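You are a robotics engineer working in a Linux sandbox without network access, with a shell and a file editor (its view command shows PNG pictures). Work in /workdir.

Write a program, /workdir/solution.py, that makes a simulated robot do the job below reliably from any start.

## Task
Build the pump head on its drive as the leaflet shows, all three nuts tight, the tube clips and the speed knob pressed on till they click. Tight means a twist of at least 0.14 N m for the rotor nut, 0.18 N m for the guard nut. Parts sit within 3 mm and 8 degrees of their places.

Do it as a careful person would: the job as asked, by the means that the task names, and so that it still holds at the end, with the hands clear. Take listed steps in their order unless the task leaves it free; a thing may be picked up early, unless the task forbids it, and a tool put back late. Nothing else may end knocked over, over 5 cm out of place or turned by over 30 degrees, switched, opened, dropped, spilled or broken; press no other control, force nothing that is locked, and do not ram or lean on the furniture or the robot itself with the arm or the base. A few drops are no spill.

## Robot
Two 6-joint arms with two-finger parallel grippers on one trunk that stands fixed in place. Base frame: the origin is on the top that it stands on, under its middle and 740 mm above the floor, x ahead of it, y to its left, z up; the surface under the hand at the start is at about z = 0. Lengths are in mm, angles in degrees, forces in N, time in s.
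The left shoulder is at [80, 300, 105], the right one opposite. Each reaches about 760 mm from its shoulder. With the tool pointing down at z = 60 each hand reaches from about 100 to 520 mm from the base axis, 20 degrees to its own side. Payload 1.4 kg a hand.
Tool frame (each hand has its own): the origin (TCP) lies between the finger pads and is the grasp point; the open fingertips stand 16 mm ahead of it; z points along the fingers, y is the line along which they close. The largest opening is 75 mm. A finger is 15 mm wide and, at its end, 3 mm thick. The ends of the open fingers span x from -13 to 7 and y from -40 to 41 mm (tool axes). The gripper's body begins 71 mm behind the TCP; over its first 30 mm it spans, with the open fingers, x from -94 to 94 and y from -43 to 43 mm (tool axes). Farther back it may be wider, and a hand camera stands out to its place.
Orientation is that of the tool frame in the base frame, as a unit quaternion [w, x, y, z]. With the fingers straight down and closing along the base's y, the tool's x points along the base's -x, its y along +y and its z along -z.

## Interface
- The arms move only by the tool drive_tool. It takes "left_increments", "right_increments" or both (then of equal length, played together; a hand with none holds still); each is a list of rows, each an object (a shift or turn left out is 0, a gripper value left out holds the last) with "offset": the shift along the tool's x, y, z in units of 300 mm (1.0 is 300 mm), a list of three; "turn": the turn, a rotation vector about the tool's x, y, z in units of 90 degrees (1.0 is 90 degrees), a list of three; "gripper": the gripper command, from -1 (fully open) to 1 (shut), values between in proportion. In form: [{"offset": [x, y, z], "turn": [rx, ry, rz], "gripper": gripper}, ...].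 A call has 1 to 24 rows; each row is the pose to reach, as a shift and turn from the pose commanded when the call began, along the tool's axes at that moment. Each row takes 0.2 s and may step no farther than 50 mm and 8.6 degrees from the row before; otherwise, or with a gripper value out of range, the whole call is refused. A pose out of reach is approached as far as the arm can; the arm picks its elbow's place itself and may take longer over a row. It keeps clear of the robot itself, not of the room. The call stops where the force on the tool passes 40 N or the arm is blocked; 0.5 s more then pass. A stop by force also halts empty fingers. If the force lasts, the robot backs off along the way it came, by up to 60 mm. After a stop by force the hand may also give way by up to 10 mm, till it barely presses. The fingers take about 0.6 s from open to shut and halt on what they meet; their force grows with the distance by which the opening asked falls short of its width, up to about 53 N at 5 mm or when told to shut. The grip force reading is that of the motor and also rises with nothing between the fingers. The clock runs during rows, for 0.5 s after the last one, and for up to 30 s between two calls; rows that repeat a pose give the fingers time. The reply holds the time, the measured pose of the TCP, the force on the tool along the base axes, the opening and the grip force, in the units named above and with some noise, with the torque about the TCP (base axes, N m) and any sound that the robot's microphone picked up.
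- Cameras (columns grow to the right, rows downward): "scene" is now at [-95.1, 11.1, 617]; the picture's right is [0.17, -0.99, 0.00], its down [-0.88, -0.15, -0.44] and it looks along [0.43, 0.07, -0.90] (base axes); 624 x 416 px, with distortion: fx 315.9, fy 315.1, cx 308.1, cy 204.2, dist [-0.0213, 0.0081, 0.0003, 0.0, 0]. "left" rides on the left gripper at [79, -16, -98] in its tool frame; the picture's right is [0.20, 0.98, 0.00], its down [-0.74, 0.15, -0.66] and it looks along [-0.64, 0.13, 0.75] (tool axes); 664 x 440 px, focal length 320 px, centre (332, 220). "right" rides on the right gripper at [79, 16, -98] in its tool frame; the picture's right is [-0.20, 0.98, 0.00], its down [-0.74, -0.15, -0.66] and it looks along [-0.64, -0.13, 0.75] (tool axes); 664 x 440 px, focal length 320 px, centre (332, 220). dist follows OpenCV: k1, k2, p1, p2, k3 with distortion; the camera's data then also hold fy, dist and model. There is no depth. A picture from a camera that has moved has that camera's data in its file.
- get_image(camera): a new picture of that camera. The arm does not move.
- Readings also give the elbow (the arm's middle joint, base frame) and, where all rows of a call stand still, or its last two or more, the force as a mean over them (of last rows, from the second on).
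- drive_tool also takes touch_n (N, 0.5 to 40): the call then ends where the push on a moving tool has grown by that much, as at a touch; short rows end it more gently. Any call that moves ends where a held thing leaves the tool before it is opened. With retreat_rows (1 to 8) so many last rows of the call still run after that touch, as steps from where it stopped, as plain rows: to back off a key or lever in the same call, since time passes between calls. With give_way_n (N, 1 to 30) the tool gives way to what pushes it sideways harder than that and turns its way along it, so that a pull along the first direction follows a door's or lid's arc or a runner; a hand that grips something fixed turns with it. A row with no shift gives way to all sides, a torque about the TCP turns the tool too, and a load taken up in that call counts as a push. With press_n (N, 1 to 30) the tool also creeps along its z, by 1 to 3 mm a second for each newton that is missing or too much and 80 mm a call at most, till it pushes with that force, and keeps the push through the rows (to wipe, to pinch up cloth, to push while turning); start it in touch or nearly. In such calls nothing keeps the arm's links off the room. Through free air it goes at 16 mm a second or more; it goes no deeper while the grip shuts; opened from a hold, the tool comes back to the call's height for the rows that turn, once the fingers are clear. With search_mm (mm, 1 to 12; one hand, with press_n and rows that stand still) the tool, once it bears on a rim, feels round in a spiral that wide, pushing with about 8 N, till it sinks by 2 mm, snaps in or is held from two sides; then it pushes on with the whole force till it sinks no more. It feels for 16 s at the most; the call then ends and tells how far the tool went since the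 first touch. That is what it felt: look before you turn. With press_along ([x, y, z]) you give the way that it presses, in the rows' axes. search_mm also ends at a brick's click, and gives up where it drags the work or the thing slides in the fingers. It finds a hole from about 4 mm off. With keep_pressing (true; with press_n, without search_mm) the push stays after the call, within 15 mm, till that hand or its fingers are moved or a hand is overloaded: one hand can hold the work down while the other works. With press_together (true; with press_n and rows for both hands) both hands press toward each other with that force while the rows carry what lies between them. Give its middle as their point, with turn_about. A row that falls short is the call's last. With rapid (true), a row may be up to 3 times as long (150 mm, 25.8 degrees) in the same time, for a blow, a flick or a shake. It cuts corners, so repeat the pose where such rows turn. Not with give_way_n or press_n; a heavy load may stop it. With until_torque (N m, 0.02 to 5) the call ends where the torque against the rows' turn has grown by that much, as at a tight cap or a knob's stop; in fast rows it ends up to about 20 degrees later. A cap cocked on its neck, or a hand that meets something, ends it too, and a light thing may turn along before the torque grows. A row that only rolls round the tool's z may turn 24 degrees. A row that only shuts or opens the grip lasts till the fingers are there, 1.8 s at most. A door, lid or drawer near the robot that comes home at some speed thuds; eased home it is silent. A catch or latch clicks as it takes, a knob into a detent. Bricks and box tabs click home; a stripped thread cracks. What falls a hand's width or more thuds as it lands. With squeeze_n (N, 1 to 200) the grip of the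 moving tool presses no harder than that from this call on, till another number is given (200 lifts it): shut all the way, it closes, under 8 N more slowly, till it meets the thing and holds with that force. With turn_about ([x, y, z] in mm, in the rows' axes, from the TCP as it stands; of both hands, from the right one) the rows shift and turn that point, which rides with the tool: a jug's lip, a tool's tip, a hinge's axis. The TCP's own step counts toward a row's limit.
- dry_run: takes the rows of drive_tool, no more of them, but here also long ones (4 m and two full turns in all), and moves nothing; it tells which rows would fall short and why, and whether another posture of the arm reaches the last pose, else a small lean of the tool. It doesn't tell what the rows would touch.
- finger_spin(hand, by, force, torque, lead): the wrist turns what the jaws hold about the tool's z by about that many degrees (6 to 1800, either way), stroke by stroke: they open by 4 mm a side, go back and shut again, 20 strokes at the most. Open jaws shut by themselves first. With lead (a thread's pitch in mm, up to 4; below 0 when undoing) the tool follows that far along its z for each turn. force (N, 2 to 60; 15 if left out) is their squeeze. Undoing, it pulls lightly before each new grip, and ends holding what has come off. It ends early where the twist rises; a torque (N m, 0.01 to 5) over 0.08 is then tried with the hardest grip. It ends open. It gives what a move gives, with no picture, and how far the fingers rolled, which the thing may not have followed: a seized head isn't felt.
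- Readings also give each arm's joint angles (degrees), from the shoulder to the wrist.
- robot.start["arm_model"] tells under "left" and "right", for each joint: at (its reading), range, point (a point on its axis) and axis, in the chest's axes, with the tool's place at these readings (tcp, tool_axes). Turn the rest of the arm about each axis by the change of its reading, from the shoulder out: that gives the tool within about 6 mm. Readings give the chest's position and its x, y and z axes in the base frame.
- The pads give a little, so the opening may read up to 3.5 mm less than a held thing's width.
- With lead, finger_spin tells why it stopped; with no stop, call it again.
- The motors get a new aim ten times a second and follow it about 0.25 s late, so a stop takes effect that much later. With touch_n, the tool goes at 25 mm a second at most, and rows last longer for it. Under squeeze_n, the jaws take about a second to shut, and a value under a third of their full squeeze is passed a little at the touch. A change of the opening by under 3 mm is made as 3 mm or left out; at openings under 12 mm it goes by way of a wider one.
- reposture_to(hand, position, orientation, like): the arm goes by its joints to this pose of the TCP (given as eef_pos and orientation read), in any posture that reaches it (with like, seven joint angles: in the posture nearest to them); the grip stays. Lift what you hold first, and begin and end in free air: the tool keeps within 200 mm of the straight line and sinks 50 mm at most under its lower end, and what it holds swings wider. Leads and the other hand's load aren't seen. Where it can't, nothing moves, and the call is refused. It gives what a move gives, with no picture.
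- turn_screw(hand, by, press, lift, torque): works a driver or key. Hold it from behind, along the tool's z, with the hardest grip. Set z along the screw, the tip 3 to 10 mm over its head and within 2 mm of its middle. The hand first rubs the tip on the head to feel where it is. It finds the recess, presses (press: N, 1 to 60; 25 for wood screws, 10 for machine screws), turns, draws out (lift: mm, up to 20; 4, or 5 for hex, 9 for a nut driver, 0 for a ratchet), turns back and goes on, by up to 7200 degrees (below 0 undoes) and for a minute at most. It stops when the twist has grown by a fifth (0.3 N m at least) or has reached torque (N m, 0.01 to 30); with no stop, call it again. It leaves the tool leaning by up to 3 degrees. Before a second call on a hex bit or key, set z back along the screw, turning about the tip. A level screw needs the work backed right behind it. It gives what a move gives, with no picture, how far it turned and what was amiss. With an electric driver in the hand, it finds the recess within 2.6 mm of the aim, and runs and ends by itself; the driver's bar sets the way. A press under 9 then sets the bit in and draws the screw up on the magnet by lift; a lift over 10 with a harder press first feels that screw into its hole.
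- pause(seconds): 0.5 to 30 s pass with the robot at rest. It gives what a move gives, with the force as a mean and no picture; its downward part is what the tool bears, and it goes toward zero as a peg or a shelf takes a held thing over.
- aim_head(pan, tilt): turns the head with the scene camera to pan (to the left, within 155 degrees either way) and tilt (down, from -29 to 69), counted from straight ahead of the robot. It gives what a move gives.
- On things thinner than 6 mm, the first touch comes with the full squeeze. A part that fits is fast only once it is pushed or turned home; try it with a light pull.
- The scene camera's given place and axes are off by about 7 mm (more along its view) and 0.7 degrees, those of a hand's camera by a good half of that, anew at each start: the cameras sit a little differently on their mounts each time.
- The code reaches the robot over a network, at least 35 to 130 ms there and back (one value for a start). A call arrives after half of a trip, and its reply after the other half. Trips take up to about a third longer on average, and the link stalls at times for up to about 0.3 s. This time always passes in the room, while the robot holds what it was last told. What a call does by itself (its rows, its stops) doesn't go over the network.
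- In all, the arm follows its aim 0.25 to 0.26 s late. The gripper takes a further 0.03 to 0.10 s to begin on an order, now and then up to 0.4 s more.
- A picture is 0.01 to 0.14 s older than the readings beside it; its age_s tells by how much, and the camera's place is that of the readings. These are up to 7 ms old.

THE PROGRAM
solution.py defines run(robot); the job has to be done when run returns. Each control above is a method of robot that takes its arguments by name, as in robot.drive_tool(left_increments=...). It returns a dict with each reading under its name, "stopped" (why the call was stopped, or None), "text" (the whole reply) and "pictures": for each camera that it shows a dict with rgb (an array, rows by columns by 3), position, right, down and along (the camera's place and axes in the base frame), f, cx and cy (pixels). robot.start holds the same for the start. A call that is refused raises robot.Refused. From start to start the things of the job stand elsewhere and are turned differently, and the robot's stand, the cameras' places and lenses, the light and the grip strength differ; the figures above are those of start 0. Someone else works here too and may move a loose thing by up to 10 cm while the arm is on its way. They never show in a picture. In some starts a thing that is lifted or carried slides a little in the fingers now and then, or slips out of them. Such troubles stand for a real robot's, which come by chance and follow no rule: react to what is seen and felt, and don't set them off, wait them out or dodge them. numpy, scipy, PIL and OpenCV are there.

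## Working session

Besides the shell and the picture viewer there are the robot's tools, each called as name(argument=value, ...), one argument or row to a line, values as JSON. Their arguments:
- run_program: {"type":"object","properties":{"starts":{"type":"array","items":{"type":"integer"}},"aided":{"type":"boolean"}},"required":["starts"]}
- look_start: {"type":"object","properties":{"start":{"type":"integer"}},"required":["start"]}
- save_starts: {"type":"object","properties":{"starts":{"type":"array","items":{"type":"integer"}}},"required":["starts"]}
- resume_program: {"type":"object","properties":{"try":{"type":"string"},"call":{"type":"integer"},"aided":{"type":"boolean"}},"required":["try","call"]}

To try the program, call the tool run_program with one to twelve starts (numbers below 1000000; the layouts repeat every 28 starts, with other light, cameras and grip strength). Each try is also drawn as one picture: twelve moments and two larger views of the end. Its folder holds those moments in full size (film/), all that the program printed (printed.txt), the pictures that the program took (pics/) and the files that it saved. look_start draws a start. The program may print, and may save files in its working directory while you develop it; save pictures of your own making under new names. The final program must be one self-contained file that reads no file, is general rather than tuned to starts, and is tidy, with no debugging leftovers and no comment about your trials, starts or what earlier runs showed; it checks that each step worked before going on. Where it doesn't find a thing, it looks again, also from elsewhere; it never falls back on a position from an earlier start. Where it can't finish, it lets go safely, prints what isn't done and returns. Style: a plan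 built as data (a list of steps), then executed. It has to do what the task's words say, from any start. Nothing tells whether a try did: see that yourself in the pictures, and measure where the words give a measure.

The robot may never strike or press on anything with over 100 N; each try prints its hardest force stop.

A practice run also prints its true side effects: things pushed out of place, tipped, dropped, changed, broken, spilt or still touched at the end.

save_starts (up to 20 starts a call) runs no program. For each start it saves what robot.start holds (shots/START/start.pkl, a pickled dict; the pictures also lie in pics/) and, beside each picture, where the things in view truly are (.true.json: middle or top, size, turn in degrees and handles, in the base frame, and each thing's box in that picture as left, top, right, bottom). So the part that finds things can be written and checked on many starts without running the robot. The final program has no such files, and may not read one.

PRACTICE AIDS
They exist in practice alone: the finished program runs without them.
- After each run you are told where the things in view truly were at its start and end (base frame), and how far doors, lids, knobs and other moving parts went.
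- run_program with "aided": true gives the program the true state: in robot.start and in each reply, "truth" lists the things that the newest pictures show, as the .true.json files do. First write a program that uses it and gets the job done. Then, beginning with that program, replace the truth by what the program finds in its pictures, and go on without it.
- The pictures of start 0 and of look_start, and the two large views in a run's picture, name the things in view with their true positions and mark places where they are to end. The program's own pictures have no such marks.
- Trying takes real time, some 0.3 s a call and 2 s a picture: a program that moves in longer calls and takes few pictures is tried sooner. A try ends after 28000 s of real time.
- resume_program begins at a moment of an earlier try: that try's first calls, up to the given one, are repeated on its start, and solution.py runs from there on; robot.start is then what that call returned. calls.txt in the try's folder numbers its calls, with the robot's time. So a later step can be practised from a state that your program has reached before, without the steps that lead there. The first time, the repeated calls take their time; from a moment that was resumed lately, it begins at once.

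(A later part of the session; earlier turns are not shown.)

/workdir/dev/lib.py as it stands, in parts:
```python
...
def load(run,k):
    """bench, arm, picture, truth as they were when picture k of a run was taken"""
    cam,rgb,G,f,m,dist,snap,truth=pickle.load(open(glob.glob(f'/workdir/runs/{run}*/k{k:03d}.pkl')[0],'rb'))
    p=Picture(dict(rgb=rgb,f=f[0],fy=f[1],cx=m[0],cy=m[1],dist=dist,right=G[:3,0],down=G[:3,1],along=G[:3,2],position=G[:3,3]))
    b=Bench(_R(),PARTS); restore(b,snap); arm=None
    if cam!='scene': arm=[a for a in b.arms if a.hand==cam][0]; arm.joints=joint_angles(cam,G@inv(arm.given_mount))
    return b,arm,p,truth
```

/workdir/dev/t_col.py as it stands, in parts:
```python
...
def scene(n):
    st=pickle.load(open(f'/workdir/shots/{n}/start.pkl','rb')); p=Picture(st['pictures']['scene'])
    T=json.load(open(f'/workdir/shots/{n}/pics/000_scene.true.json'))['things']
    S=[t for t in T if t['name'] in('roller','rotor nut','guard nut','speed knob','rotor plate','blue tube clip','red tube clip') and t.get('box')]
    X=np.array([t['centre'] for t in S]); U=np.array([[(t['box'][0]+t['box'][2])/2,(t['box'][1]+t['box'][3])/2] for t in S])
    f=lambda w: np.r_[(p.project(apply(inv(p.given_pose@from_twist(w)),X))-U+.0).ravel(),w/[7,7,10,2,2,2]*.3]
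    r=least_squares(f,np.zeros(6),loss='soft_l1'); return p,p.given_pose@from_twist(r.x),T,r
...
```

```bash
cd /workdir; cp -r src src_026; rm -rf runs/016_* runs/017_* runs/018_*; df -h . | tail -1; n=$(grep -n "CHECKPOINT 10" runs/026_start409/notes.txt | cut -d: -f1); sed -n "$n,\$p" runs/026_start409/notes.txt | grep -v "  see\|miss\|sink\|moved \[" | cut -c1-190 | head -150
```

```text
/dev/vda        252G   26G   56G  32% /
[296 t465 p75] CHECKPOINT 10 296 cpu 103
[299 t468 p76]    search roller 4:MISSING plate:244,364 rotor nut:360,-278 track:543,421 blue clip:596,-182 red clip:170,-150 guard nut 1:224,-223
[302 t477 p77]    search roller 4:MISSING
[305 t481 p78]    search roller 4:MISSING
[310 t491 p79]    search roller 4:495,58
[315 t499 p80]    identify roller 4 False [('roller 4', 0.24, 0.14, 0.94, 0)] None [494.6  58.2  67. ] tilt 0.0
[318 t502 p81]    identify roller 4 False [('roller 4', 0.36, 0.32, 1.0, 0)] None [494.6  58.2  67. ] tilt 0.0
[321 t506 p82]    identify roller 4 False [('roller 4', 0.51, 0.04, 1.0, 0)] None [494.6  58.2  67. ] tilt 0.0
[324 t510 p83]    search roller 4:MISSING plate:243,364 rotor nut:361,-277 track:544,421 blue clip:599,-183 red clip:163,-150 guard nut 1:225,-221
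[327 t518 p84]    search roller 4:MISSING
[332 t528 p85]    search roller 4:MISSING
[337 t538 p86]    search roller 4:MISSING
[342 t547 p87]    search roller 4:MISSING
[345 t552 p88]    search roller 4:MISSING
[348 t555 p89]    search roller 4:MISSING
[351 t559 p90]    search roller 4:MISSING
[354 t563 p91]    search roller 4:453,162
[357 t568 p92]    identify roller 4 False [('roller 4', 0.4, 0.03, 0.41, 0)] None [453.5 161.9  67.4] tilt 0.0
[360 t574 p93]    identify roller 4 False [('roller 4', 0.39, 0.07, 0.97, 0)] None [453.5 161.9  67.4] tilt 0.0
[363 t578 p94]    identify roller 4 False [('roller 4', 0.43, 0.25, 0.95, 0)] None [453.5 161.9  67.4] tilt 0.0
[366 t582 p95]    search roller 4:MISSING plate:243,364 rotor nut:361,-277 track:544,421 blue clip:598,-183 red clip:163,-150 guard nut 1:226,-220
[369 t594 p96]    search roller 4:MISSING
[374 t604 p97]    search roller 4:MISSING
[377 t607 p98]    search roller 4:370,50
[380 t611 p99]    identify roller 4 None [('roller 4', 0.74, 0.57, 0.59, 0)] True [369.8  49.6  68.8] tilt 0.0
[385 t619 p100]    identify roller 4 False [('roller 4', 0.32, 0.24, 0.85, 0)] None [369.8  49.6  68.8] tilt 0.0
[388 t624 p101]    identify roller 4 False [('roller 4', 0.29, 0.13, 0.79, 0)] None [369.8  49.6  68.8] tilt 0.0
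[392 t631 p102]    search roller 4:MISSING plate:248,366 rotor nut:361,-278 track:544,421 blue clip:598,-183 red clip:163,-150 guard nut 1:226,-220
[395 t642 p103]    search roller 4:MISSING
[400 t652 p104]    search roller 4:MISSING
[403 t655 p105]    search roller 4:MISSING
[406 t658 p106]    search roller 4:MISSING
[409 t662 p107]    search roller 4:356,196
[412 t666 p108]    identify roller 4 False [('roller 4', 0.31, 0.19, 0.95, 0)] None [356.3 196.2  64. ] tilt 0.0
[415 t669 p109]    identify roller 4 False [('roller 4', 0.27, 0.11, 1.0, 0)] None [356.3 196.2  64. ] tilt 0.0
[418 t675 p110]    identify roller 4 False [('roller 4', 0.37, 0.26, 0.95, 0)] None [356.3 196.2  64. ] tilt 0.0
[422 t682 p111]    search roller 4:460,96 plate:244,364 rotor nut:361,-278 track:544,421 blue clip:599,-183 red clip:165,-150 guard nut 1:225,-222
[425 t695 p112]    identify roller 4 False [('roller 4', 0.0, 0.0, 0.12, 0)] None [459.9  96.2  66. ] tilt 0.0
[428 t700 p113]    identify roller 4 False [('roller 4', 0.36, 0.01, 0.62, 0)] None [459.9  96.2  66. ] tilt 0.0
[433 t710 p114]    identify roller 4 None [('roller 4', 0.91, 0.46, 0.17, 0)] None [459.9  96.2  66. ] tilt 0.0
[436 t715 p115]    search roller 4:MISSING plate:244,364 rotor nut:361,-278 track:544,421 blue clip:599,-183 red clip:163,-149 guard nut 1:226,-221
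[439 t725 p116]    search roller 4:MISSING
[445 t738 p117]    search roller 4:-24,89
[452 t755 p118]    identify roller 4 False [('roller 4', 0.22, 0.09, 1.0, 0)] None [-24.   88.9  15.6] tilt 0.0
[455 t761 p119]    identify roller 4 False [('roller 4', 0.57, 0.25, 1.0, 0)] None [-24.   88.9  15.6] tilt 0.0
[458 t763 p120]    identify roller 4 False [('roller 4', 0.22, 0.11, 1.0, 0)] None [-24.   88.9  15.6] tilt 0.0
[458 t763 p120] SETBACK the roller 4 was not found 
[463 t772 p121]    search roller 4:MISSING plate:244,364 rotor nut:361,-278 track:542,421 blue clip:598,-183 red clip:171,-151 guard nut 1:225,-223
[467 t784 p122]    search roller 4:119,591
[473 t794 p123]    identify roller 4 False [('roller 4', 0.1, 0.06, 1.0, 0)] None [118.9 590.9   9. ] tilt 0.0
[476 t798 p124]    identify roller 4 False [('roller 4', 0.07, 0.04, 1.0, 0)] None [118.9 590.9   9. ] tilt 0.0
[479 t801 p125]    identify roller 4 False [('roller 4', 0.18, 0.05, 1.0, 0)] None [118.9 590.9   9. ] tilt 0.0
[482 t804 p126]    search roller 4:MISSING plate:244,364 rotor nut:361,-278 track:543,421 blue clip:599,-183 red clip:171,-151 guard nut 1:225,-223
[486 t817 p127]    search roller 4:MISSING
[492 t829 p128]    search roller 4:MISSING
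[495 t832 p129]    search roller 4:MISSING
[500 t841 p130]    search roller 4:MISSING
[505 t849 p131]    search roller 4:MISSING
[508 t855 p132]    search roller 4:MISSING
[511 t859 p133]    search roller 4:MISSING
[514 t863 p134]    search roller 4:MISSING
[517 t867 p135]    search roller 4:MISSING
[522 t876 p136]    search roller 4:404,40
[525 t879 p137]    identify roller 4 False [('roller 4', 0.31, 0.02, 0.84, 0)] None [404.4  40.1  64. ] tilt 0.0
[530 t889 p138]    identify roller 4 None [('roller 4', 0.49, 0.39, 0.81, 0)] True [404.4  40.1  64. ] tilt 0.0
[535 t898 p139]    identify roller 4 False [('roller 4', 0.35, 0.32, 0.95, 0)] None [404.4  40.1  64. ] tilt 0.0
[538 t903 p140]    search roller 4:MISSING plate:244,364 rotor nut:361,-278 track:544,421 blue clip:604,-183 red clip:171,-151 guard nut 1:226,-221
[541 t912 p141]    search roller 4:MISSING
[546 t920 p142]    search roller 4:MISSING
[549 t926 p143]    search roller 4:416,90
[552 t932 p144]    identify roller 4 False [('roller 4', 0.45, 0.3, 0.55, 0)] None [416.   90.2  66. ] tilt 0.0
[555 t935 p145]    identify roller 4 False [('roller 4', 0.44, 0.0, 0.95, 0)] None [416.   90.2  66. ] tilt 0.0
[558 t938 p146]    identify roller 4 False [('roller 4', 0.33, 0.17, 0.55, 0)] None [416.   90.2  66. ] tilt 0.0
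[561 t943 p147]    search roller 4:MISSING plate:243,364 rotor nut:361,-278 track:544,421 blue clip:599,-183 red clip:171,-151 guard nut 1:226,-221
[564 t956 p148]    search roller 4:MISSING
[567 t959 p149]    search roller 4:MISSING
[570 t964 p150]    search roller 4:MISSING
[573 t967 p151]    search roller 4:MISSING
[578 t976 p152]    search roller 4:460,188
[581 t981 p153]    identify roller 4 None [('roller 4', 0.5, 0.47, 1.0, 0)] True [460.1 187.6  62.6] tilt 0.0
[584 t984 p154]    identify roller 4 False [('roller 4', 0.33, 0.25, 1.0, 0)] None [460.1 187.6  62.6] tilt 0.0
[587 t990 p155]    identify roller 4 False [('roller 4', 0.31, 0.2, 1.0, 0)] None [460.1 187.6  62.6] tilt 0.0
[590 t993 p156]    search roller 4:MISSING plate:244,364 rotor nut:361,-277 track:544,421 blue clip:602,-182 red clip:165,-150 guard nut 1:226,-221
[593 t1005 p157]    search roller 4:MISSING
[596 t1008 p158]    search roller 4:MISSING
[602 t1021 p159]    search roller 4:MISSING
[608 t1033 p160]    search roller 4:MISSING
[613 t1040 p161]    search roller 4:MISSING
[618 t1048 p162]    search roller 4:MISSING
[623 t1055 p163]    search roller 4:MISSING
[628 t1063 p164]    search roller 4:MISSING
[631 t1066 p165]    search roller 4:MISSING
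[634 t1069 p166]    search roller 4:MISSING
[640 t1081 p167]    search roller 4:MISSING
[643 t1087 p168]    search roller 4:MISSING
[643 t1087 p168] SETBACK the roller 4 is nowhere to be seen 
[647 t1092 p169]    search roller 4:246,55 plate:244,365 rotor nut:361,-277 track:544,421 blue clip:599,-183 red clip:171,-151 guard nut 1:225,-223
[650 t1099 p170]    identify roller 4 False [('roller 4', 0.42, 0.38, 0.9, 0)] None [246.1  54.6   9. ] tilt 0.0
[653 t1102 p171]    identify roller 4 None [('roller 4', 0.57, 0.51, 0.95, 0)] True [246.1  54.6   9. ] tilt 0.0
[656 t1107 p172]    identify roller 4 False [('roller 4', 0.51, 0.12, 0.95, 0)] None [246.1  54.6   9. ] tilt 0.0
[659 t1113 p173]    search roller 4:246,55 plate:244,364 rotor nut:361,-277 track:544,421 blue clip:599,-183 red clip:171,-151 guard nut 1:226,-221
[662 t1119 p174]    identify roller 4 False [('roller 4', 0.41, 0.33, 0.84, 0)] None [246.1  54.6   9. ] tilt 0.0
[665 t1123 p175]    identify roller 4 None [('roller 4', 0.59, 0.51, 1.0, 0)] True [246.1  54.6   9. ] tilt 0.0
[668 t1128 p176]    identify roller 4 False [('roller 4', 0.58, 0.43, 0.94, 0)] False [246.1  54.6   9. ] tilt 0.0
[671 t1134 p177]    search roller 4:460,97 plate:243,364 rotor nut:361,-277 track:544,421 blue clip:602,-181 red clip:171,-151 guard nut 1:227,-221
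[674 t1143 p178]    identify roller 4 False [('roller 4', 0.0, 0.0, 0.07, 0)] None [460.   96.8  66. ] tilt 0.0
[677 t1148 p179]    identify roller 4 False [('roller 4', 0.23, 0.1, 1.0, 0)] None [460.   96.8  66. ] tilt 0.0
[682 t1158 p180]    identify roller 4 None [('roller 4', 0.9, 0.49, 0.17, 0)] None [460.   96.8  66. ] tilt 0.0
[685 t1163 p181]    search roller 4:460,96 plate:244,364 rotor nut:361,-277 track:544,421 blue clip:602,-181 red clip:165,-150 guard nut 1:226,-223
[688 t1172 p182]    identify roller 4 None [('roller 4', 0.93, 0.07, 0.14, 0)] None [459.7  96.4  66. ] tilt 0.0
[691 t1177 p183]    identify roller 4 False [('roller 4', 0.33, 0.19, 0.81, 0)] None [459.7  96.4  66. ] tilt 0.0
[696 t1188 p184]    identify roller 4 False [('roller 4', 0.58, 0.31, 0.94, 0)] None [459.7  96.4  66. ] tilt 0.0
[699 t1193 p185]    search roller 4:MISSING plate:244,364 rotor nut:362,-278 track:544,421 blue clip:602,-181 red clip:171,-151 guard nut 1:226,-223
[702 t1201 p186]    search roller 4:MISSING
[705 t1205 p187]    search roller 4:MISSING
[708 t1211 p188]    search roller 4:MISSING
[711 t1216 p189]    search roller 4:MISSING
[716 t1224 p190]    search roller 4:MISSING
[719 t1227 p191]    search roller 4:367,73
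[722 t1230 p192]    identify roller 4 False [('roller 4', 0.34, 0.24, 1.0, 0)] None [367.4  73.2  66.2] tilt 0.0
[727 t1238 p193]    identify roller 4 False [('roller 4', 0.41, 0.35, 0.86, 0)] None [367.4  73.2  66.2] tilt 0.0
[730 t1243 p194]    identify roller 4 False [('roller 4', 0.37, 0.25, 0.95, 0)] None [367.4  73.2  66.2] tilt 0.0
[734 t1250 p195]    search roller 4:MISSING plate:243,364 rotor nut:362,-278 track:544,421 blue clip:602,-181 red clip:171,-151 guard nut 1:225,-223
[737 t1260 p196]    search roller 4:MISSING
[740 t1263 p197]    search roller 4:MISSING
[746 t1275 p198]    search roller 4:MISSING
[752 t1287 p199]    search roller 4:MISSING
[755 t1290 p200]    search roller 4:428,211
[758 t1293 p201]    identify roller 4 False [('roller 4', 0.44, 0.15, 1.0, 0)] None [428.4 211.3  64. ] tilt 0.0
[761 t1297 p202]    identify roller 4 False [('roller 4', 0.29, 0.15, 0.95, 0)] None [428.4 211.3  64. ] tilt 0.0
[764 t1303 p203]    identify roller 4 None [('roller 4', 0.64, 0.4, 1.0, 0)] True [428.4 211.3  64. ] tilt 0.0
[764 t1303 p203] SETBACK the roller 4 was not found 
[770 t1312 p204]    search roller 4:MISSING plate:244,364 rotor nut:362,-277 track:544,421 blue clip:602,-181 red clip:165,-150 guard:225,55 guard nut 1:226,-221 guard nut 2:421,-259 knob:24
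[799 t1363 p213]    search roller 4:MISSING plate:244,364 rotor nut:362,-278 track:543,421 blue clip:602,-181 red clip:172,-151 guard:226,55 guard nut 1:226,-221 guard nut 2:421,-259 knob:24
[800 t1363 p214]    search roller 4:MISSING plate:244,364 rotor nut:362,-278 track:543,421 blue clip:603,-179 red clip:172,-151 guard:225,55 guard nut 1:226,-223 guard nut 2:421,-259 knob:24
[803 t1383 p215]    search roller 4:MISSING
[808 t1391 p216]    search roller 4:MISSING
[813 t1398 p217]    search roller 4:MISSING
[819 t1408 p218]    search roller 4:MISSING
[822 t1413 p219]    search roller 4:MISSING
[827 t1420 p220]    search roller 4:MISSING
[832 t1428 p221]    search roller 4:MISSING
[837 t1438 p222]    search roller 4:MISSING
[840 t1442 p223]    search roller 4:MISSING
[843 t1446 p224]    search roller 4:MISSING
[846 t1449 p225]    search roller 4:MISSING
[849 t1454 p226]    search roller 4:427,93
[852 t1459 p227]    identify roller 4 False [('roller 4', 0.4, 0.34, 0.73, 0)] None [426.9  92.8  65.1] tilt 0.0
[855 t1463 p228]    identify roller 4 False [('roller 4', 0.5, 0.15, 0.85, 0)] None [426.9  92.8  65.1] tilt 0.0
[858 t1466 p229]    identify roller 4 None [('roller 4', 0.49, 0.41, 0.7, 0)] True [426.9  92.8  65.1] tilt 0.0
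```

```bash
cd /workdir && n=$(grep -n "p229\]" runs/026_start409/notes.txt | tail -1 | cut -d: -f1); sed -n "$n,\$p" runs/026_start409/notes.txt | grep -v "  see\|miss\|sink\|moved \[\|MISSING\|roller 4 False\|stroke\|height\|creep" | cut -c1-190 | head -70; grep "search" runs/026_start409/notes.txt | head -5 | cut -c1-400; cat src/da_survey.py
```

```text
[858 t1466 p229]    identify roller 4 None [('roller 4', 0.49, 0.41, 0.7, 0)] True [426.9  92.8  65.1] tilt 0.0
[870 t1489 p233]    search roller 4:538,-105
[873 t1492 p234]    identify roller 4 None [('roller 4', 0.52, 0.39, 0.62, 0)] True [ 538.2 -104.7   12. ] tilt 0.0
[882 t1502 p237]    search roller 4:336,199 plate:244,364 rotor nut:362,-278 track:543,421 blue clip:603,-181 red clip:172,-151 guard:226,55 guard nut 1:227,-221 guard nut 2:421,-259 knob:24
[888 t1515 p239]    identify roller 4 None [('roller 4', 0.75, 0.12, 0.22, 0)] None [335.7 199.   66. ] tilt 0.0
[894 t1522 p241]    search roller 4:447,23 plate:243,364 rotor nut:363,-278 track:543,421 blue clip:601,-183 red clip:172,-151 guard:226,55 guard nut 1:421,-259 guard nut 2:228,-220 knob:245
[905 t1542 p244]    identify roller 4 True [('roller 4', 0.75, 0.75, 0.54, 0)] True [497.6  22.7  11. ] tilt 90.0
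[905 t1542 p244] cost 175.0
[905 t1542 p244] leg right (22, (0, 0, 10), 105, 4) 20 9.0 0 [136.79 106.5   11.  ]
[915 t1585 p245] closed in [-10.73  13.76 -45.89  -4.32  -0.42   0.74] [-8.5, -6.8, 27.2]
[915 t1585 p245] SETBACK the fingers came down on something near the roller 4 
[940 t1635 p251]    search roller 4:485,87
[943 t1639 p252]    identify roller 4 None [('roller 4', 0.63, 0.49, 1.0, 0)] True [484.9  86.8  65.9] tilt 0.0
[965 t1681 p258]    search roller 4:394,205
[985 t1721 p264]    search roller 4:196,668
[1018 t1782 p273]    search roller 4:382,-4
[1032 t1804 p277]    search drive:404,117 rotor:412,145 roller 1:396,125 roller 2:393,161 roller 3:432,129 roller 4:433,22 plate:244,364 rotor nut:363,-277 track:544,421 blue clip:598,-181 r
[1040 t1831 p279]    identify roller 4 None [('roller 4', 0.78, 0.76, 0.18, 0)] None [433.  22.  66.] tilt 0.0
[1043 t1834 p280] SETBACK the roller 4 was not found 
[1050 t1850 p282]    search roller 4:383,28
[1058 t1863 p284]    identify roller 4 None [('roller 4', 0.47, 0.41, 0.95, 0)] True [382.7  27.9  64.9] tilt 0.0
[1093 t1921 p295]    search roller 4:524,227
[1108 t1944 p300]    search roller 4:525,196
[1120 t1957 p304]    search roller 4:419,12 plate:244,364 rotor nut:363,-278 track:543,421 blue clip:603,-182 red clip:173,-152 guard:226,55 guard nut 1:228,-222 guard nut 2:422,-259 knob:24
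[1123 t1966 p305]    identify roller 4 None [('roller 4', 0.49, 0.04, 0.32, 0)] None [419.3  12.4  11. ] tilt 0.0
[1129 t1973 p307]    identify roller 4 True [('roller 4', 0.65, 0.61, 0.62, 0)] True [365.   10.8  66. ] tilt 90.0
[1129 t1973 p307] cost 49.0
[1129 t1973 p307] leg left (22, (0, 0, 10), 45, 4) 0 7 0 [428.89 164.65  63.24]
[1140 t1995 p309] SETBACK a pose is out of the arm's reach 
[1143 t1999 p310]    identify roller 4 None [('roller 4', 0.6, 0.55, 0.82, 0)] True [351.6  13.9  65.7] tilt 92.0
[1165 t2036 p316]    search roller 4:473,63
[1175 t2050 p318] REPLY drive_tool {'stopped': 'stopped in row 19 (right hand): the force on the tool passed its limit at 40 N (the readings are from after the stop); the commanded pose is n
[1184 t2071 p321]    search roller 4:464,54
[1195 t2088 p324]    identify roller 4 None [('roller 4', 0.51, 0.35, 1.0, 0)] True [464.   54.5  64. ] tilt 0.0
[1236 t2176 p333]    search roller 4:430,56
[1247 t2193 p336]    identify roller 4 True [('roller 4', 0.77, 0.72, 0.95, 0)] True [441.8  47.8  66. ] tilt 92.0
[1247 t2193 p336] cost 68.0
[1247 t2193 p336] leg left (22, (0, 0, 10), -20, 20) 0 7 0 [429.25 164.4   63.25]
[1255 t2221 p337] closed in [ 0.97  0.42 -0.49  0.02  0.15  0.19] [0.0, -0.1, 0.9]
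[1258 t2225 p337] SETBACK the fingers have not closed on the roller 4 
[1262 t2229 p338]    identify roller 4 None [('roller 4', 0.94, 0.54, 0.16, 0)] None [441.8  47.8  66. ] tilt 88.0
[1272 t2249 p340]    identify roller 4 None [('roller 4', 0.73, 0.55, 0.97, 0)] True [441.8  47.8  66. ] tilt 88.0
[1292 t2283 p346]    search roller 4:408,63
[1332 t2353 p356]    search roller 4:534,5
[1348 t2379 p360]    search roller 4:434,22 plate:247,365 rotor nut:364,-278 track:543,421 blue clip:600,-179 red clip:166,-151 guard:227,55 guard nut 1:228,-222 guard nut 2:423,-259 knob:24
[1404 t2463 p376] SETBACK the roller 4 is nowhere to be seen 
[1410 t2471 p377]    search roller 4:246,55 plate:248,365 rotor nut:365,-278 track:544,421 blue clip:599,-179 red clip:166,-151 guard:227,55 guard nut 1:229,-222 guard nut 2:424,-259 knob:24
[1439 t2512 p386]    search roller 4:246,55 plate:248,365 rotor nut:365,-278 track:543,421 blue clip:602,-181 red clip:168,-151 guard:227,55 guard nut 1:230,-222 guard nut 2:424,-259 knob:24
[1442 t2520 p387]    identify roller 4 None [('roller 4', 0.5, 0.38, 0.63, 0)] True [246.1  54.6   9. ] tilt 0.0
[1445 t2524 p388]    identify roller 4 True [('roller 4', 0.48, 0.43, 0.92, 0)] True [230.4  49.2   8.6] tilt 1.0
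[1445 t2524 p388]    identify guard True [('guard', 0.64, 0.43, 0.84, 0)] None [228.7  54.3  13.7] tilt 0.0
[1445 t2524 p388] cost 84.0
[1445 t2524 p388] leg left (22, (0, 0, 10), 25, 20) 0 1.5 0 [429.97 164.6   63.25]
[1458 t2570 p390] closed in [-0.98 -0.77 -2.12  0.28 -0.33  0.05] [-0.9, 0.7, 4.2]
[1469 t2586 p393]    twice roller 4 [0.6  0.59 0.57 0.53 0.57]
[1475 t2595 p395]    twice roller 4 [0.61 0.59 0.6  0.59 0.6 ]
[1481 t2605 p397]    twice roller 4 [0.61 0.57 0.58 0.57 0.58]
[1484 t2609 p399]    twice roller 4 [0.64 0.61 0.61 0.61 0.61]
[1490 t2618 p401]    twice roller 4 [0.61 0.54 0.57 0.53 0.57]
[1491 t2622 p401] down 0 [ 0.5   0.5  -6.85 -0.13 -0.31 -0.26] [2.0, -0.2, 0.3]
[1498 t2631 p402] misfit roller 4 [ 0.07 -0.31  2.96]
[1498 t2631 p402] CHECKPOINT 9 1498 cpu 817
[1501 t2635 p403]    identify plate True [('plate', 0.8, 0.67, 1.0, 0)] None [244.9 362.6   3.7] tilt 0.0
[1501 t2635 p403] cost 28.0
[1501 t2635 p403] leg left (50, (0, 0, np.float64(4.682323793166384)), 15, 1.5) 0 7 0 [413.66 144.83  82.45]
[1508 t2643 p404] closed in [ 2.05  0.48 -0.51  0.02 -0.03  0.43] [-0.2, 0.0, -0.3]
[1522 t2665 p407] down 0 [ 0.11 -0.55 -8.47  0.02  0.01 -0.15] [0.7, 0.0, 0.1]
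[1526 t2668 p408] misfit plate [ 0.13 -0.51  0.29]
[1526 t2668 p408] CHECKPOINT 8 1526 cpu 821
[1531 t2676 p409]    identify rotor nut True [('rotor nut', 0.78, 0.75, 1.0, 1)] True [ 364.5 -278.1    8. ] tilt 1.0
[7 t10 p3]    search drive:411,113 leaflet:599,99 board:400,-174 rack:397,-363 rotor:332,509 roller 1:280,-83 roller 2:295,90 roller 3:479,-269 roller 4:MISSING plate:241,362 rotor nut:349,-277 track:545,423 blue clip:589,-185 red clip:152,-148 guard:223,56 guard nut 1:214,-219 guard nut 2:408,-259 knob:232,-156
[36 t56 p12]    search rotor:331,507 roller 1:289,-86 roller 2:302,87 roller 3:243,52 roller 4:497,-269 plate:245,365 rotor nut:358,-279 track:542,420 blue clip:594,-182 red clip:161,-151 guard:223,54 guard nut 1:223,-222 guard nut 2:417,-260 knob:241,-159
[164 t242 p45]    search roller 2:306,26 roller 3:243,52 roller 4:497,-269 plate:247,365 rotor nut:358,-278 track:543,420 blue clip:598,-184 red clip:169,-152 guard:224,55 guard nut 1:224,-222 guard nut 2:417,-259
[225 t342 p61]    search roller 3:495,-271 roller 4:MISSING plate:247,365 rotor nut:359,-279 track:543,421 blue clip:598,-184 red clip:162,-150 guard nut 1:224,-222 guard nut 2:416,-259
[299 t468 p76]    search roller 4:MISSING plate:244,364 rotor nut:360,-278 track:543,421 blue clip:596,-182 red clip:170,-150 guard nut 1:224,-223


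# ---------------------------------------------------------------- searching the bench in a picture

# Colours as logarithms, less the bench top's: brightness, red over blue, green over both; then the brightness's spread.
COLOURS = {"bench": (0, 0, 0, 0.17), "cream": (0.3, 0.14, 0.03, 0.15), "paper": (0.3, 0.1, 0.01, 0.3),
           "slate": (0.05, -0.11, 0, 0.15), "steel": (-0.15, -0.04, 0, 0.3), "metal": (-0.17, 0.01, 0, 0.7),
           "black": (-0.85, -0.08, 0, 0.27), "white": (0.52, 0.05, 0, 0.19), "teal": (-0.75, -0.62, 0.24, 0.35),
           "orange": (-0.1, 0.58, 0.04, 0.38), "brass": (-0.15, 0.86, 0.28, 0.4), "blue": (-0.35, -1.1, -0.05, 0.45),
           "red": (-0.75, 1.25, -0.6, 0.5)}
VIVID = ("brass", "blue", "red")
TINTS = np.array([[1 / 3, 1, -0.5], [1 / 3, 0, 1], [1 / 3, -1, -0.5]], np.float32)
CELL = 3.0
GRID = np.stack(np.meshgrid(np.arange(0, 720, CELL), np.arange(-600, 600, CELL), [0], indexing="ij"), axis=-1)[:, :, 0]


def likeness(tints, colour):
    *mean, spread = COLOURS[colour]
    hue = 0.045 + 0.32 * np.hypot(*mean[1:]) + 0.04 * abs(mean[0]) + 0.15 * max(spread - 0.3, 0)
    misses = np.clip(tints, *np.float32([(-1, -9, -9), (0.6, 9, 9)])) - np.float32(mean)
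    return np.exp(-0.5 * np.sum(np.square(misses / np.float32([spread, hue, 0.7 * hue])), axis=-1))


def disc_mean(layer, outer, inner=-1.0):
    steps = np.arange(-int(outer / CELL), int(outer / CELL) + 1) * CELL
    radii = np.hypot(steps[:, None], steps)
    kernel = np.float32((radii <= outer) & (radii > inner))
    return cv2.filter2D(np.float32(layer), -1, kernel / kernel.sum())


def peaks(scores, apart, count):
    """The cells of the best scores that lie well apart."""
    scores, cells = scores.copy(), []
    for _ in range(count):
        cells.append(np.unravel_index(scores.argmax(), scores.shape))
        scores[norm(GRID - GRID[cells[-1]], axis=-1) < apart] = -1
    return cells


class TopView:
    """A picture laid over a grid of the bench, less what is covered by things that are known."""

    def __init__(self, picture, eye, robot_hulls, balls, hulls):
        self.picture, self.eye = picture, eye
        self.free = np.ones(picture.rgb.shape[:2], np.uint8)
        self._pixels = {}
        for centre, radius in zip(apply(inv(eye), balls[:, :3]), balls[:, 3]):
            if centre[2] > radius + 20:
                cv2.circle(self.free, picture.project(centre).astype(int).tolist(),
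                           int(picture.focal[0] * radius * norm(centre) / centre[2] ** 2), 0, -1)
        self.uncovered = self.free
        self.cover(robot_hulls)
        self.uncovered = self.free
        self.cover(hulls)
        self.tints = np.log(picture.rgb + 3) @ TINTS
        near = self.in_sight(0) & (norm(GRID - (260, 0, 0), axis=-1) < 380)
        self.tints -= np.median(self.layer(0)[near], axis=0) if near.any() else 0

    def cover(self, hulls, floor=0.0):
        """Leaves out what these solids hide of all that is higher than the floor, in place of the ones given before."""
        self.free = self.uncovered.copy()
        for corners in hulls:
            corners = apply(inv(self.eye), np.maximum(corners, (-np.inf, -np.inf, floor)) if corners[:, 2].max() > floor else corners)
            ahead, behind = corners[corners[:, 2] > 10], corners[corners[:, 2] <= 10]
            cuts = [a + (b - a) * (a[2] - 10) / (a[2] - b[2]) for a in ahead for b in behind]
            if len(ahead):
                pixels = np.clip(self.picture.project(np.array([*ahead, *cuts])), -2e4, 2e4)
                outline = cv2.convexHull(pixels.round().astype(np.int32))
                cv2.polylines(cv2.fillConvexPoly(self.free, outline, 0), [outline], True, 0, 4)

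    def pixels(self, height):
        if height not in self._pixels:
            points = apply(inv(self.eye), GRID + height * UP)
            self._pixels[height] = np.float32(self.picture.project(points)), self.picture.shows(points)
        return self._pixels[height]

    def in_sight(self, height):
        pixels, shown = self.pixels(height)
        return shown & (sample_image(self.free, pixels) > 0)

    def layer(self, height):
        return sample_image(self.tints, self.pixels(height)[0])

    def colour_share(self, kind, pose):
        """How much of a thing's upper faces has its colour."""
        points = apply(inv(self.eye) @ pose, top_points(kind.shape, 30))
        return likeness(sample_image(self.tints, self.picture.project(points)[None]), kind.colour).mean()

    def shows_colour(self, kind, pose):
        """Whether a small thing's colour fills its outline, at a pose in the camera's frame."""
        corners = kind.shape.corners
        shares = np.random.default_rng(0).dirichlet(np.full(len(corners), 3 / len(corners)), 150)
        pixels = self.picture.project(apply(pose, shares @ corners))[None]
        tints = sample_image(self.tints, pixels)[sample_image(self.uncovered, pixels) > 0]
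        hues = np.array([COLOURS[colour][1:3] for colour in (*VIVID, "bench")])
        votes = np.bincount(norm(tints[:, None, 1:] - hues, axis=2).argmin(axis=1), minlength=4) * (1, 1, 1, 0.4)
        if votes.argmax() < len(VIVID):
            return kind.colour == VIVID[votes.argmax()]
        dark, light = np.percentile(tints[:, 0], (30, 85))
        return {"black": dark < -0.2, "white": light > -0.2}.get(kind.colour, False)

    def spots(self, colour, count, height, ground, region):
        """Scores and centres of the spots at a height that have a small thing's colour and size, on a ground's colour."""
        seen, tints, usual = region & self.in_sight(height), self.layer(height), np.float32(COLOURS[ground][:3])
        plain = np.float32(seen * likeness((tints - usual) / 1.6, "bench"))
        tints = tints - (cv2.GaussianBlur((tints - usual) * plain[..., None], (0, 0), 8)
                         / (cv2.GaussianBlur(plain, (0, 0), 8)[..., None] + 1e-3))
        alike, bare, around = seen * likeness(tints, colour), seen * likeness(tints, ground), disc_mean(seen, 27, 19) + 0.05
        scores = (disc_mean(alike, 9) * np.clip(1 - 1.5 * disc_mean(alike * (1 - bare), 27, 19) / around, 0, 1)
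                  * np.minimum(2 * disc_mean(bare, 27, 19) / around, 1))
        return [(scores[cell], GRID[cell] + height * UP) for cell in peaks(scores, 20, count)]

    def blots(self, kind, count):
        """The centres of busy patches that have a thing's colour and size."""
        slope = np.sum(np.square(np.concatenate(self.picture.slopes, axis=2)), axis=2)
        busy = sample_image(slope / (slope + np.float32(2 * self.picture.grain) ** 2), self.pixels(12)[0]) ** 2
        busy *= self.in_sight(12) * np.sqrt(likeness(self.layer(12), kind.colour))
        alone = disc_mean(busy, 30) - disc_mean(busy, 70, 45) / (disc_mean(self.in_sight(12), 70, 45) + 0.05)
        return [GRID[cell] for cell in peaks(cv2.GaussianBlur(alone, (0, 0), 3), 30, count)]

    def edges(self, height, tangent):
        """How clearly edges with a tangent run through each cell."""
        pixels = self.pixels(height)[0]
        step = self.picture.project(apply(inv(self.eye), GRID[2::4, 2::4] + height * UP + unit(np.array(tangent)))) - pixels[2::4, 2::4]
        bins = np.round(heading(step) * BINS / 180 + BINS / 2).astype(int).repeat(4, axis=0).repeat(4, axis=1) % BINS
        sight = self.in_sight(height)
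        columns, rows = np.moveaxis(np.where(sight[..., None], pixels + 0.5, 0).astype(int), -1, 0)
        return self.picture.edge_maps(1.5)[bins, rows, columns] * sight

    def sweep(self, kind, foot, count):
        """The poses at which a large thing's upper edges and colour are found."""
        shape, high = kind.shape, np.array([0, 0, 1e4])
        points, tangents, weights = shape.edges(high)
        chosen = np.flatnonzero((weights > 0.45) & (np.abs(tangents[:, 2]) < 0.9) & ~hidden(high, points, shape.solids, -0.25))
        chosen = chosen[::len(chosen) // 45 + 1]
        points, tangents, faces = points[chosen], tangents[chosen], top_points(shape, 20)
        heights = [(np.round((some[:, 2] + foot) / step) * step).tolist() for some, step in ((points, 4), (faces, 20))]
        edges = lru_cache(maxsize=120)(self.edges)
        alike = {height: self.in_sight(height) * likeness(self.layer(height), kind.colour) for height in set(heights[1])}
        best, yaws = np.zeros(GRID.shape[:2], np.float32), np.zeros(GRID.shape[:2])
        for yaw in np.arange(0, kind.rests[0].period, 500 / shape.radius):
            turned = np.round(2 * apply(rot_z(yaw), tangents)) + 0.0
            on_edges = gather([edges(height, tuple(tangent)) for height, tangent in zip(heights[0], turned)], apply(rot_z(yaw), points))
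            scores = on_edges * (0.3 + gather([alike[height] for height in heights[1]], apply(rot_z(yaw), faces)))
            yaws[scores > best] = yaw
            best = np.maximum(best, scores)
        return [shift(*GRID[cell][:2], foot) @ rot_z(yaws[cell]) for cell in peaks(best, 20, count)]


def gather(layers, offsets):
    """For each cell the mean of the layers, each read at its offset from that cell."""
    total = np.zeros(GRID.shape[:2], np.float32)
    for layer, (i, j) in zip(layers, np.round(offsets[:, :2] / CELL).astype(int)):
        total[max(-i, 0):-i if i > 0 else None, max(-j, 0):-j if j > 0 else None] += layer[
            max(i, 0):i if i < 0 else None, max(j, 0):j if j < 0 else None]
    return total / len(layers)


def top_points(shape, count):
    """Points spread over the faces of a shape that show from above."""
    low, high = shape.corners.min(axis=0), shape.corners.max(axis=0)
    points = np.random.default_rng(0).uniform(low, high, (12 * count, 3)) * (1, 1, 0) + (high[2] + 1) * UP
    normals, depths = shape.solids[..., 2:3], -(shape.solids[..., :3] @ points.T + shape.solids[..., 3:] + 0.0)
    with np.errstate(divide="ignore", invalid="ignore"):
        drops = -depths / np.where(np.abs(normals) < 1e-6, 1e-9, normals)
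    enter = np.where(normals > -1e-6, drops, -np.inf).max(axis=1)
    leave = np.where(normals <= -1e-6, drops, np.inf).min(axis=1)
    drop = np.where(enter < leave, enter, np.inf).min(axis=0)
    return (points - drop[:, None].clip(0, 1e4) * UP)[drop < 1e3][:count]
```

View /workdir/runs/026_start409/o076.jpg

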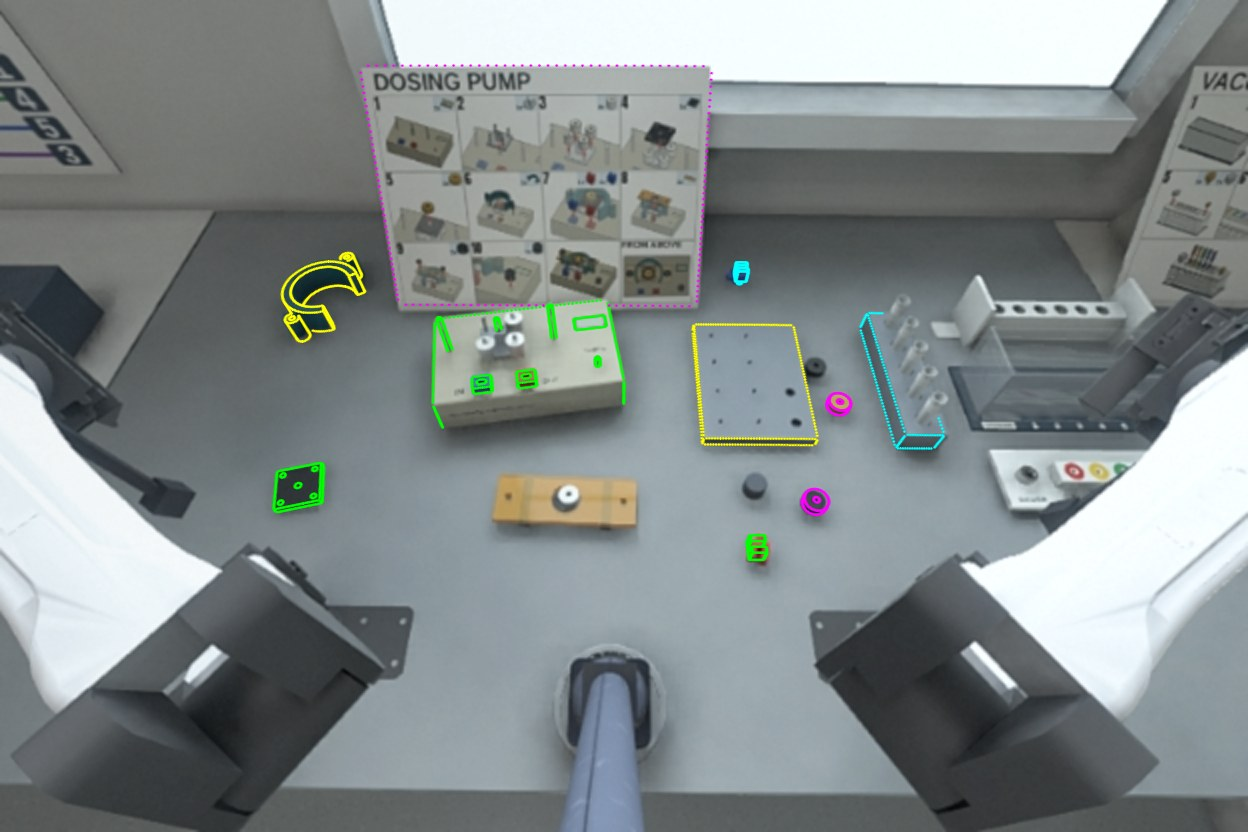

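```bash
cd /workdir && sed -n 1,400p runs/026_start409/notes.txt | grep "identify\|search\|leg\|SETB" | cut -c1-200 | sed -n 3,30p; python - <<'E'
import pickle,json,glob
for f in glob.glob('shots/17/pics/*scene.true.json')+glob.glob('shots/17/*scene.true.json'):
    d=json.load(open(f)); d=d if isinstance(d,list) else d.get('things',d)
    for t in d:
        if t['name'] in('roller','rotor guard','guard rest'): print({k:v for k,v in t.items() if k!='box'})
E
grep -n "guard" runs/026_start381/notes.txt | grep -i "identify" | head -3 | cut -c1-200;  sed -n 1,400p runs/026_start381/notes.txt | grep "identify roller\|search\|leg\|SETB" | cut -c1-200 | sed -n 3,30p
```

```text
[39 t64 p13]    identify rotor True [('rotor', 0.57, 0.44, 1.0, 0)] None [331.5 505.3  17.1] tilt 1.0
[39 t64 p13] leg left (50, (0, 0, np.float64(4.682323793166384)), 15, 1.5) 0 7 0 [415.63 140.61  55.  ]
[71 t105 p19]    identify roller 1 None [('roller 1', 0.6, 0.52, 1.0, 0)] True [288.8 -85.6   8.4] tilt 0.0
[77 t117 p20]    identify roller 1 True [('roller 1', 0.78, 0.69, 1.0, 0)] True [288.5 -84.6   8.6] tilt 1.0
[77 t117 p20]    identify knob True [('guard nut 2', 0.63, 0.57, 1.0, -1), ('knob', 0.82, 0.78, 1.0, 1)] True [ 244.3 -159.     9.7] tilt 0.0
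[77 t117 p20] leg left (22, (0, 0, 10), 15, 1.5) 0 7 0 [400.68 119.81  63.  ]
[155 t229 p42]    identify roller 2 False [('roller 2', 0.17, 0.13, 1.0, 0)] None [301.9  87.2   8.6] tilt 0.0
[158 t234 p43]    identify roller 2 False [('roller 2', 0.2, 0.0, 1.0, 0)] None [301.9  87.2   8.6] tilt 0.0
[161 t237 p44]    identify roller 2 False [('roller 2', 0.17, 0.05, 0.71, 0)] None [301.9  87.2   8.6] tilt 0.0
[164 t242 p45]    search roller 2:306,26 roller 3:243,52 roller 4:497,-269 plate:247,365 rotor nut:358,-278 track:543,420 blue clip:598,-184 red clip:169,-152 guard:224,55 guard nut 1:224,-222 guard n
[168 t259 p46]    identify roller 2 True [('roller 2', 0.79, 0.69, 1.0, 0)] True [306.5  26.2   8.6] tilt 0.0
[168 t259 p46]    identify roller 3 False [('roller 3', 0.38, 0.25, 0.37, 0)] None [243.1  51.6   9. ] tilt 0.0
[168 t259 p46]    identify guard True [('guard', 0.79, 0.74, 0.77, 0)] None [224.1  55.   13.9] tilt 1.0
[168 t259 p46] leg left (22, (0, 0, 10), 10, 1.5) 0 7 0 [395.46 154.33  63.08]
[216 t329 p58]    identify roller 3 False [('roller 3', 0.46, 0.33, 0.64, 0)] None [243.1  51.6   9. ] tilt 0.0
[219 t331 p59]    identify roller 3 False [('roller 3', 0.47, 0.32, 0.67, 0)] None [243.1  51.6   9. ] tilt 0.0
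[222 t336 p60]    identify roller 3 False [('roller 3', 0.43, 0.25, 0.53, 0)] None [243.1  51.6   9. ] tilt 0.0
[225 t342 p61]    search roller 3:495,-271 roller 4:MISSING plate:247,365 rotor nut:359,-279 track:543,421 blue clip:598,-184 red clip:162,-150 guard nut 1:224,-222 guard nut 2:416,-259
[228 t354 p62]    identify roller 3 None [('roller 3', 0.67, 0.52, 1.0, 0)] True [ 495.  -270.7   11.1] tilt 0.0
[231 t358 p63]    identify roller 3 True [('roller 3', 0.75, 0.64, 1.0, 0)] True [ 485.7 -267.    11. ] tilt 90.0
[231 t358 p63]    identify rotor nut None [None] None [ 359.2 -278.6    7.6] tilt 0.0
[231 t358 p63]    identify guard nut 2 True [('knob', 0.72, 0.64, 0.67, 1), ('guard nut 2', 0.79, 0.74, 0.72, 1)] True [ 418.6 -259.8    8. ] tilt 0.0
[231 t358 p63] leg right (22, (0, 0, 10), 75, 4) 0 7 -30 [150.  -78.   -0.4]
[252 t398 p66]    identify roller 3 True [('roller 3', 0.76, 0.63, 1.0, 0)] True [151.9 -80.2   8.6] tilt 0.0
[252 t398 p66]    identify red clip False [('red clip', 0.0, 0.0, 0.07, 0)] None [ 162.  -150.2   14.6] tilt 0.0
[252 t398 p66] leg left (22, (0, 0, 10), 15, 1.5) 0 7 0 [438.14 126.27  62.74]
[299 t468 p76]    search roller 4:MISSING plate:244,364 rotor nut:360,-278 track:543,421 blue clip:596,-182 red clip:170,-150 guard nut 1:224,-223
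[302 t477 p77]    search roller 4:MISSING
{'name': 'rotor guard', 'centre': [210.0, 52.0, 14.0], 'size': [156.0, 56.0, 8.0], 'yaw': -92.0, 'tilt': 0, 'foot_top_z': [10.0, 18.0]}
{'name': 'roller', 'centre': [288.0, 85.0, 9.0], 'size': [22.0, 22.0, 18.0], 'yaw': -7.0, 'tilt': 0, 'foot_top_z': [0.0, 18.0]}
{'name': 'roller', 'centre': [214.0, 48.0, 13.0], 'size': [22.0, 22.0, 18.0], 'yaw': 113.0, 'tilt': 0, 'foot_top_z': [4.0, 22.0]}
{'name': 'roller', 'centre': [276.0, -87.0, 9.0], 'size': [22.0, 22.0, 18.0], 'yaw': -153.0, 'tilt': 0, 'foot_top_z': [0.0, 18.0]}
{'name': 'roller', 'centre': [473.0, -268.0, 10.0], 'size': [22.0, 22.0, 18.0], 'yaw': -1.0, 'tilt': 90, 'foot_top_z': [-4.0, 25.0]}
64:[118 t197 p31]    identify knob True [('guard nut 2', 0.61, 0.56, 1.0, -1), ('knob', 0.84, 0.81, 1.0, 1)] True [ 241.8 -160.7    9.7] tilt 0.0
116:[172 t279 p45]    identify guard True [('guard', 0.68, 0.6, 0.51, 0)] None [219.9  52.8  13.9] tilt 2.0
148:[212 t339 p54]    identify guard nut 2 True [('knob', 0.72, 0.65, 0.57, 1), ('guard nut 2', 0.77, 0.72, 0.62, 1)] True [ 416.  -261.6    8. ] tilt 0.0
[37 t62 p13]    search rotor:MISSING roller 1:290,-87 roller 2:303,86 roller 3:495,-271 roller 4:446,25 plate:242,360 rotor nut:358,-279 track:543,418 blue clip:601,-184 red clip:164,-151 guard:219,51
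[40 t80 p14]    search rotor:MISSING
[43 t84 p15]    search rotor:MISSING
[48 t94 p16]    search rotor:MISSING
[53 t103 p17]    search rotor:MISSING
[58 t112 p18]    search rotor:MISSING
[63 t122 p19]    search rotor:MISSING
[66 t125 p20]    search rotor:MISSING
[69 t129 p21]    search rotor:MISSING
[72 t132 p22]    search rotor:MISSING
[77 t140 p23]    search rotor:313,509
[82 t147 p24] leg left (50, (0, 0, np.float64(4.682323793166384)), 15, 1.5) 0 7 0 [412.71 139.1   55.  ]
[112 t186 p30]    identify roller 1 None [('roller 1', 0.65, 0.52, 1.0, 0)] True [289.5 -86.6   8.4] tilt 0.0
[118 t197 p31]    identify roller 1 True [('roller 1', 0.86, 0.82, 1.0, 0)] True [285.6 -86.2   8.6] tilt 0.0
[118 t197 p31] leg left (22, (0, 0, 10), 15, 1.5) 0 7 0 [397.67 118.54  63.  ]
[172 t279 p45]    identify roller 2 True [('roller 2', 0.78, 0.73, 1.0, 0)] True [298.9  85.3   8.6] tilt 0.0
[172 t279 p45] leg left (22, (0, 0, 10), 10, 1.5) 0 7 0 [392.28 153.27  63.02]
[209 t335 p53]    identify roller 3 None [('roller 3', 0.67, 0.5, 1.0, 0)] True [ 495.2 -271.    11. ] tilt 0.0
[212 t339 p54]    identify roller 3 True [('roller 3', 0.72, 0.67, 1.0, 0)] True [ 483.1 -269.    11. ] tilt 89.0
[212 t339 p54] leg right (22, (0, 0, 10), 75, 4) 0 7 -30 [150.  -81.   -0.4]
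[233 t382 p57]    identify roller 3 True [('roller 3', 0.85, 0.79, 1.0, 0)] True [151.4 -82.8   8.6] tilt 0.0
[233 t382 p57] leg left (22, (0, 0, 10), 15, 1.5) 0 7 0 [434.21 124.36  62.75]
[282 t456 p69]    identify roller 4 False [('roller 4', 0.29, 0.11, 0.95, 0)] None [446.1  24.8  66. ] tilt 0.0
[287 t465 p70]    identify roller 4 False [('roller 4', 0.97, 0.0, 0.53, 0)] None [446.1  24.8  66. ] tilt 0.0
[290 t468 p71]    identify roller 4 False [('roller 4', 0.3, 0.11, 0.52, 0)] None [446.1  24.8  66. ] tilt 0.0
[293 t472 p72]    search roller 4:236,51 plate:240,360 rotor nut:358,-279 track:541,420 blue clip:598,-182 red clip:160,-152 guard nut 1:223,-223
[296 t479 p73]    identify roller 4 None [('roller 4', 0.65, 0.58, 0.94, 0)] True [236.   50.8   8.6] tilt 0.0
[299 t482 p74]    identify roller 4 True [('roller 4', 0.48, 0.37, 0.88, 0)] True [228.   47.    8.6] tilt 1.0
```

```bash
cd /workdir && grep "p24[45]\]\|p30[789]\]\|p31[678]\]" runs/026_start409/notes.txt | cut -c1-260; cat dev/t_hit.py; cd dev; python - <<'E'
import cv2,numpy as np
ims=[cv2.resize(cv2.imread(f'/workdir/runs/026_start409/o{n:03d}.jpg'),(664,440)) for n in (58,59,244,245,307,336)]
cv2.imwrite('v.png',np.vstack([np.hstack(ims[i:i+2]) for i in (0,2,4)]))
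E
```

```text
[905 t1542 p244]    see r drive True 0.82 0.65 [-0.4 -0.8  0.7  0.1 -0.   0. ]
[905 t1542 p244]    see r leaflet True 0.96 0.18 [-0.3 -0.5 -0.1 -0.1  0.   0.1]
[905 t1542 p244]    identify roller 4 True [('roller 4', 0.75, 0.75, 0.54, 0)] True [497.6  22.7  11. ] tilt 90.0
[905 t1542 p244] cost 175.0
[905 t1542 p244] leg right (22, (0, 0, 10), 105, 4) 20 9.0 0 [136.79 106.5   11.  ]
[915 t1585 p245] closed in [-10.73  13.76 -45.89  -4.32  -0.42   0.74] [-8.5, -6.8, 27.2]
[915 t1585 p245] SETBACK the fingers came down on something near the roller 4 
[1129 t1973 p307]    see r drive True 0.69 0.45 [ 0.7  1.8 -0.5  0.2 -0.1 -0.2]
[1129 t1973 p307]    see r board True 0.68 0.33 [-1.5  0.4 -0.3  0.2  0.1 -0.1]
[1129 t1973 p307]    identify roller 4 True [('roller 4', 0.65, 0.61, 0.62, 0)] True [365.   10.8  66. ] tilt 90.0
[1129 t1973 p307] cost 49.0
[1129 t1973 p307] leg left (22, (0, 0, 10), 45, 4) 0 7 0 [428.89 164.65  63.24]
[1138 t1993 p308]    see l roller 4 True 0.52 0.87 [-1.5 -6.9 11.7 13.6 -0.1  0.1]
[1140 t1995 p309]    see l roller 4 True 0.61 1.0 [ 0.2 -1.1  0.7  1.7  2.4  0. ]
[1140 t1995 p309] SETBACK a pose is out of the arm's reach 
[1165 t2036 p316]    search roller 4:473,63
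[1168 t2039 p317]    see l drive True 0.87 0.34 [ 0.5 -0.2 -0.4  0.1  0.1 -0.1]
[1168 t2039 p317]    see l leaflet True 0.92 0.26 [-5.1  6.9 -0.6  0.2  0.  -0.3]
[1168 t2039 p317]    see l board True 0.88 0.62 [ 0.2  0.1 -0.4  0.   0.   0. ]
[1168 t2039 p317]    see l rack True 0.73 0.47 [-1.2  0.1  1.1 -0.   0.1 -0. ]
[1168 t2039 p317]    identify roller 4 False [('roller 4', 0.29, 0.06, 0.92, 0)] None [472.8  62.7  67.2] tilt 0.0
[1171 t2042 p318]    see l drive True 0.84 0.38 [0.  0.5 0.3 0.1 0.  0. ]
[1171 t2042 p318]    see l leaflet True 0.68 0.5 [-1.8  1.3 -0.4  0.   0.1 -0.4]
[1171 t2042 p318]    identify roller 4 False [('roller 4', 0.39, 0.35, 1.0, 0)] None [472.8  62.7  67.2] tilt 0.0
[1175 t2050 p318] REPLY drive_tool {'stopped': 'stopped in row 19 (right hand): the force on the tool passed its limit at 40 N (the readings are from after the stop); the commanded pose is now the measured one', 'stopped in row 19 (right hand)': 'the force on 
from lib import *
import lib; lib.note=lambda *a:None
run,call,k=sys.argv[1],int(sys.argv[2]),int(sys.argv[3])
L=pickle.load(open(glob.glob(f'/workdir/runs/{run}*/log.pkl')[0],'rb')); n,a,r=L[call-1]
b,arm,p,T=load(run,k); h=[x for x in a if 'incr' in x][0].split('_')[0]; arm=[x for x in b.arms if x.hand==h][0]
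b.link.readings=r; j=joint_angles(h,arm.read_pose()); print(j,arm.frames(j)[6].round(2),r[h+'_force'],r[h+'_wrist_torque'],r[h+'_elbow'])
print('leaflet',b.leaflet.pose.round(2),'rack',b.rack.pose[:3,3])
for name,balls in zip(('hand','upper','fore','wrist'),arm.balls(j,OPEN)):
    for (shape,pose) in b.bodies():
        s=Space(arm,[(shape,pose)],None); s.bodies=s.bodies[:1]; c=s.clearance(balls[:,None]+(0,0,0,0)); 
        if c.min()<30: i=c.argmin(); print(name,[t.name for t in b.things if t.shape is shape],c.min().round(),balls[i].round())
```

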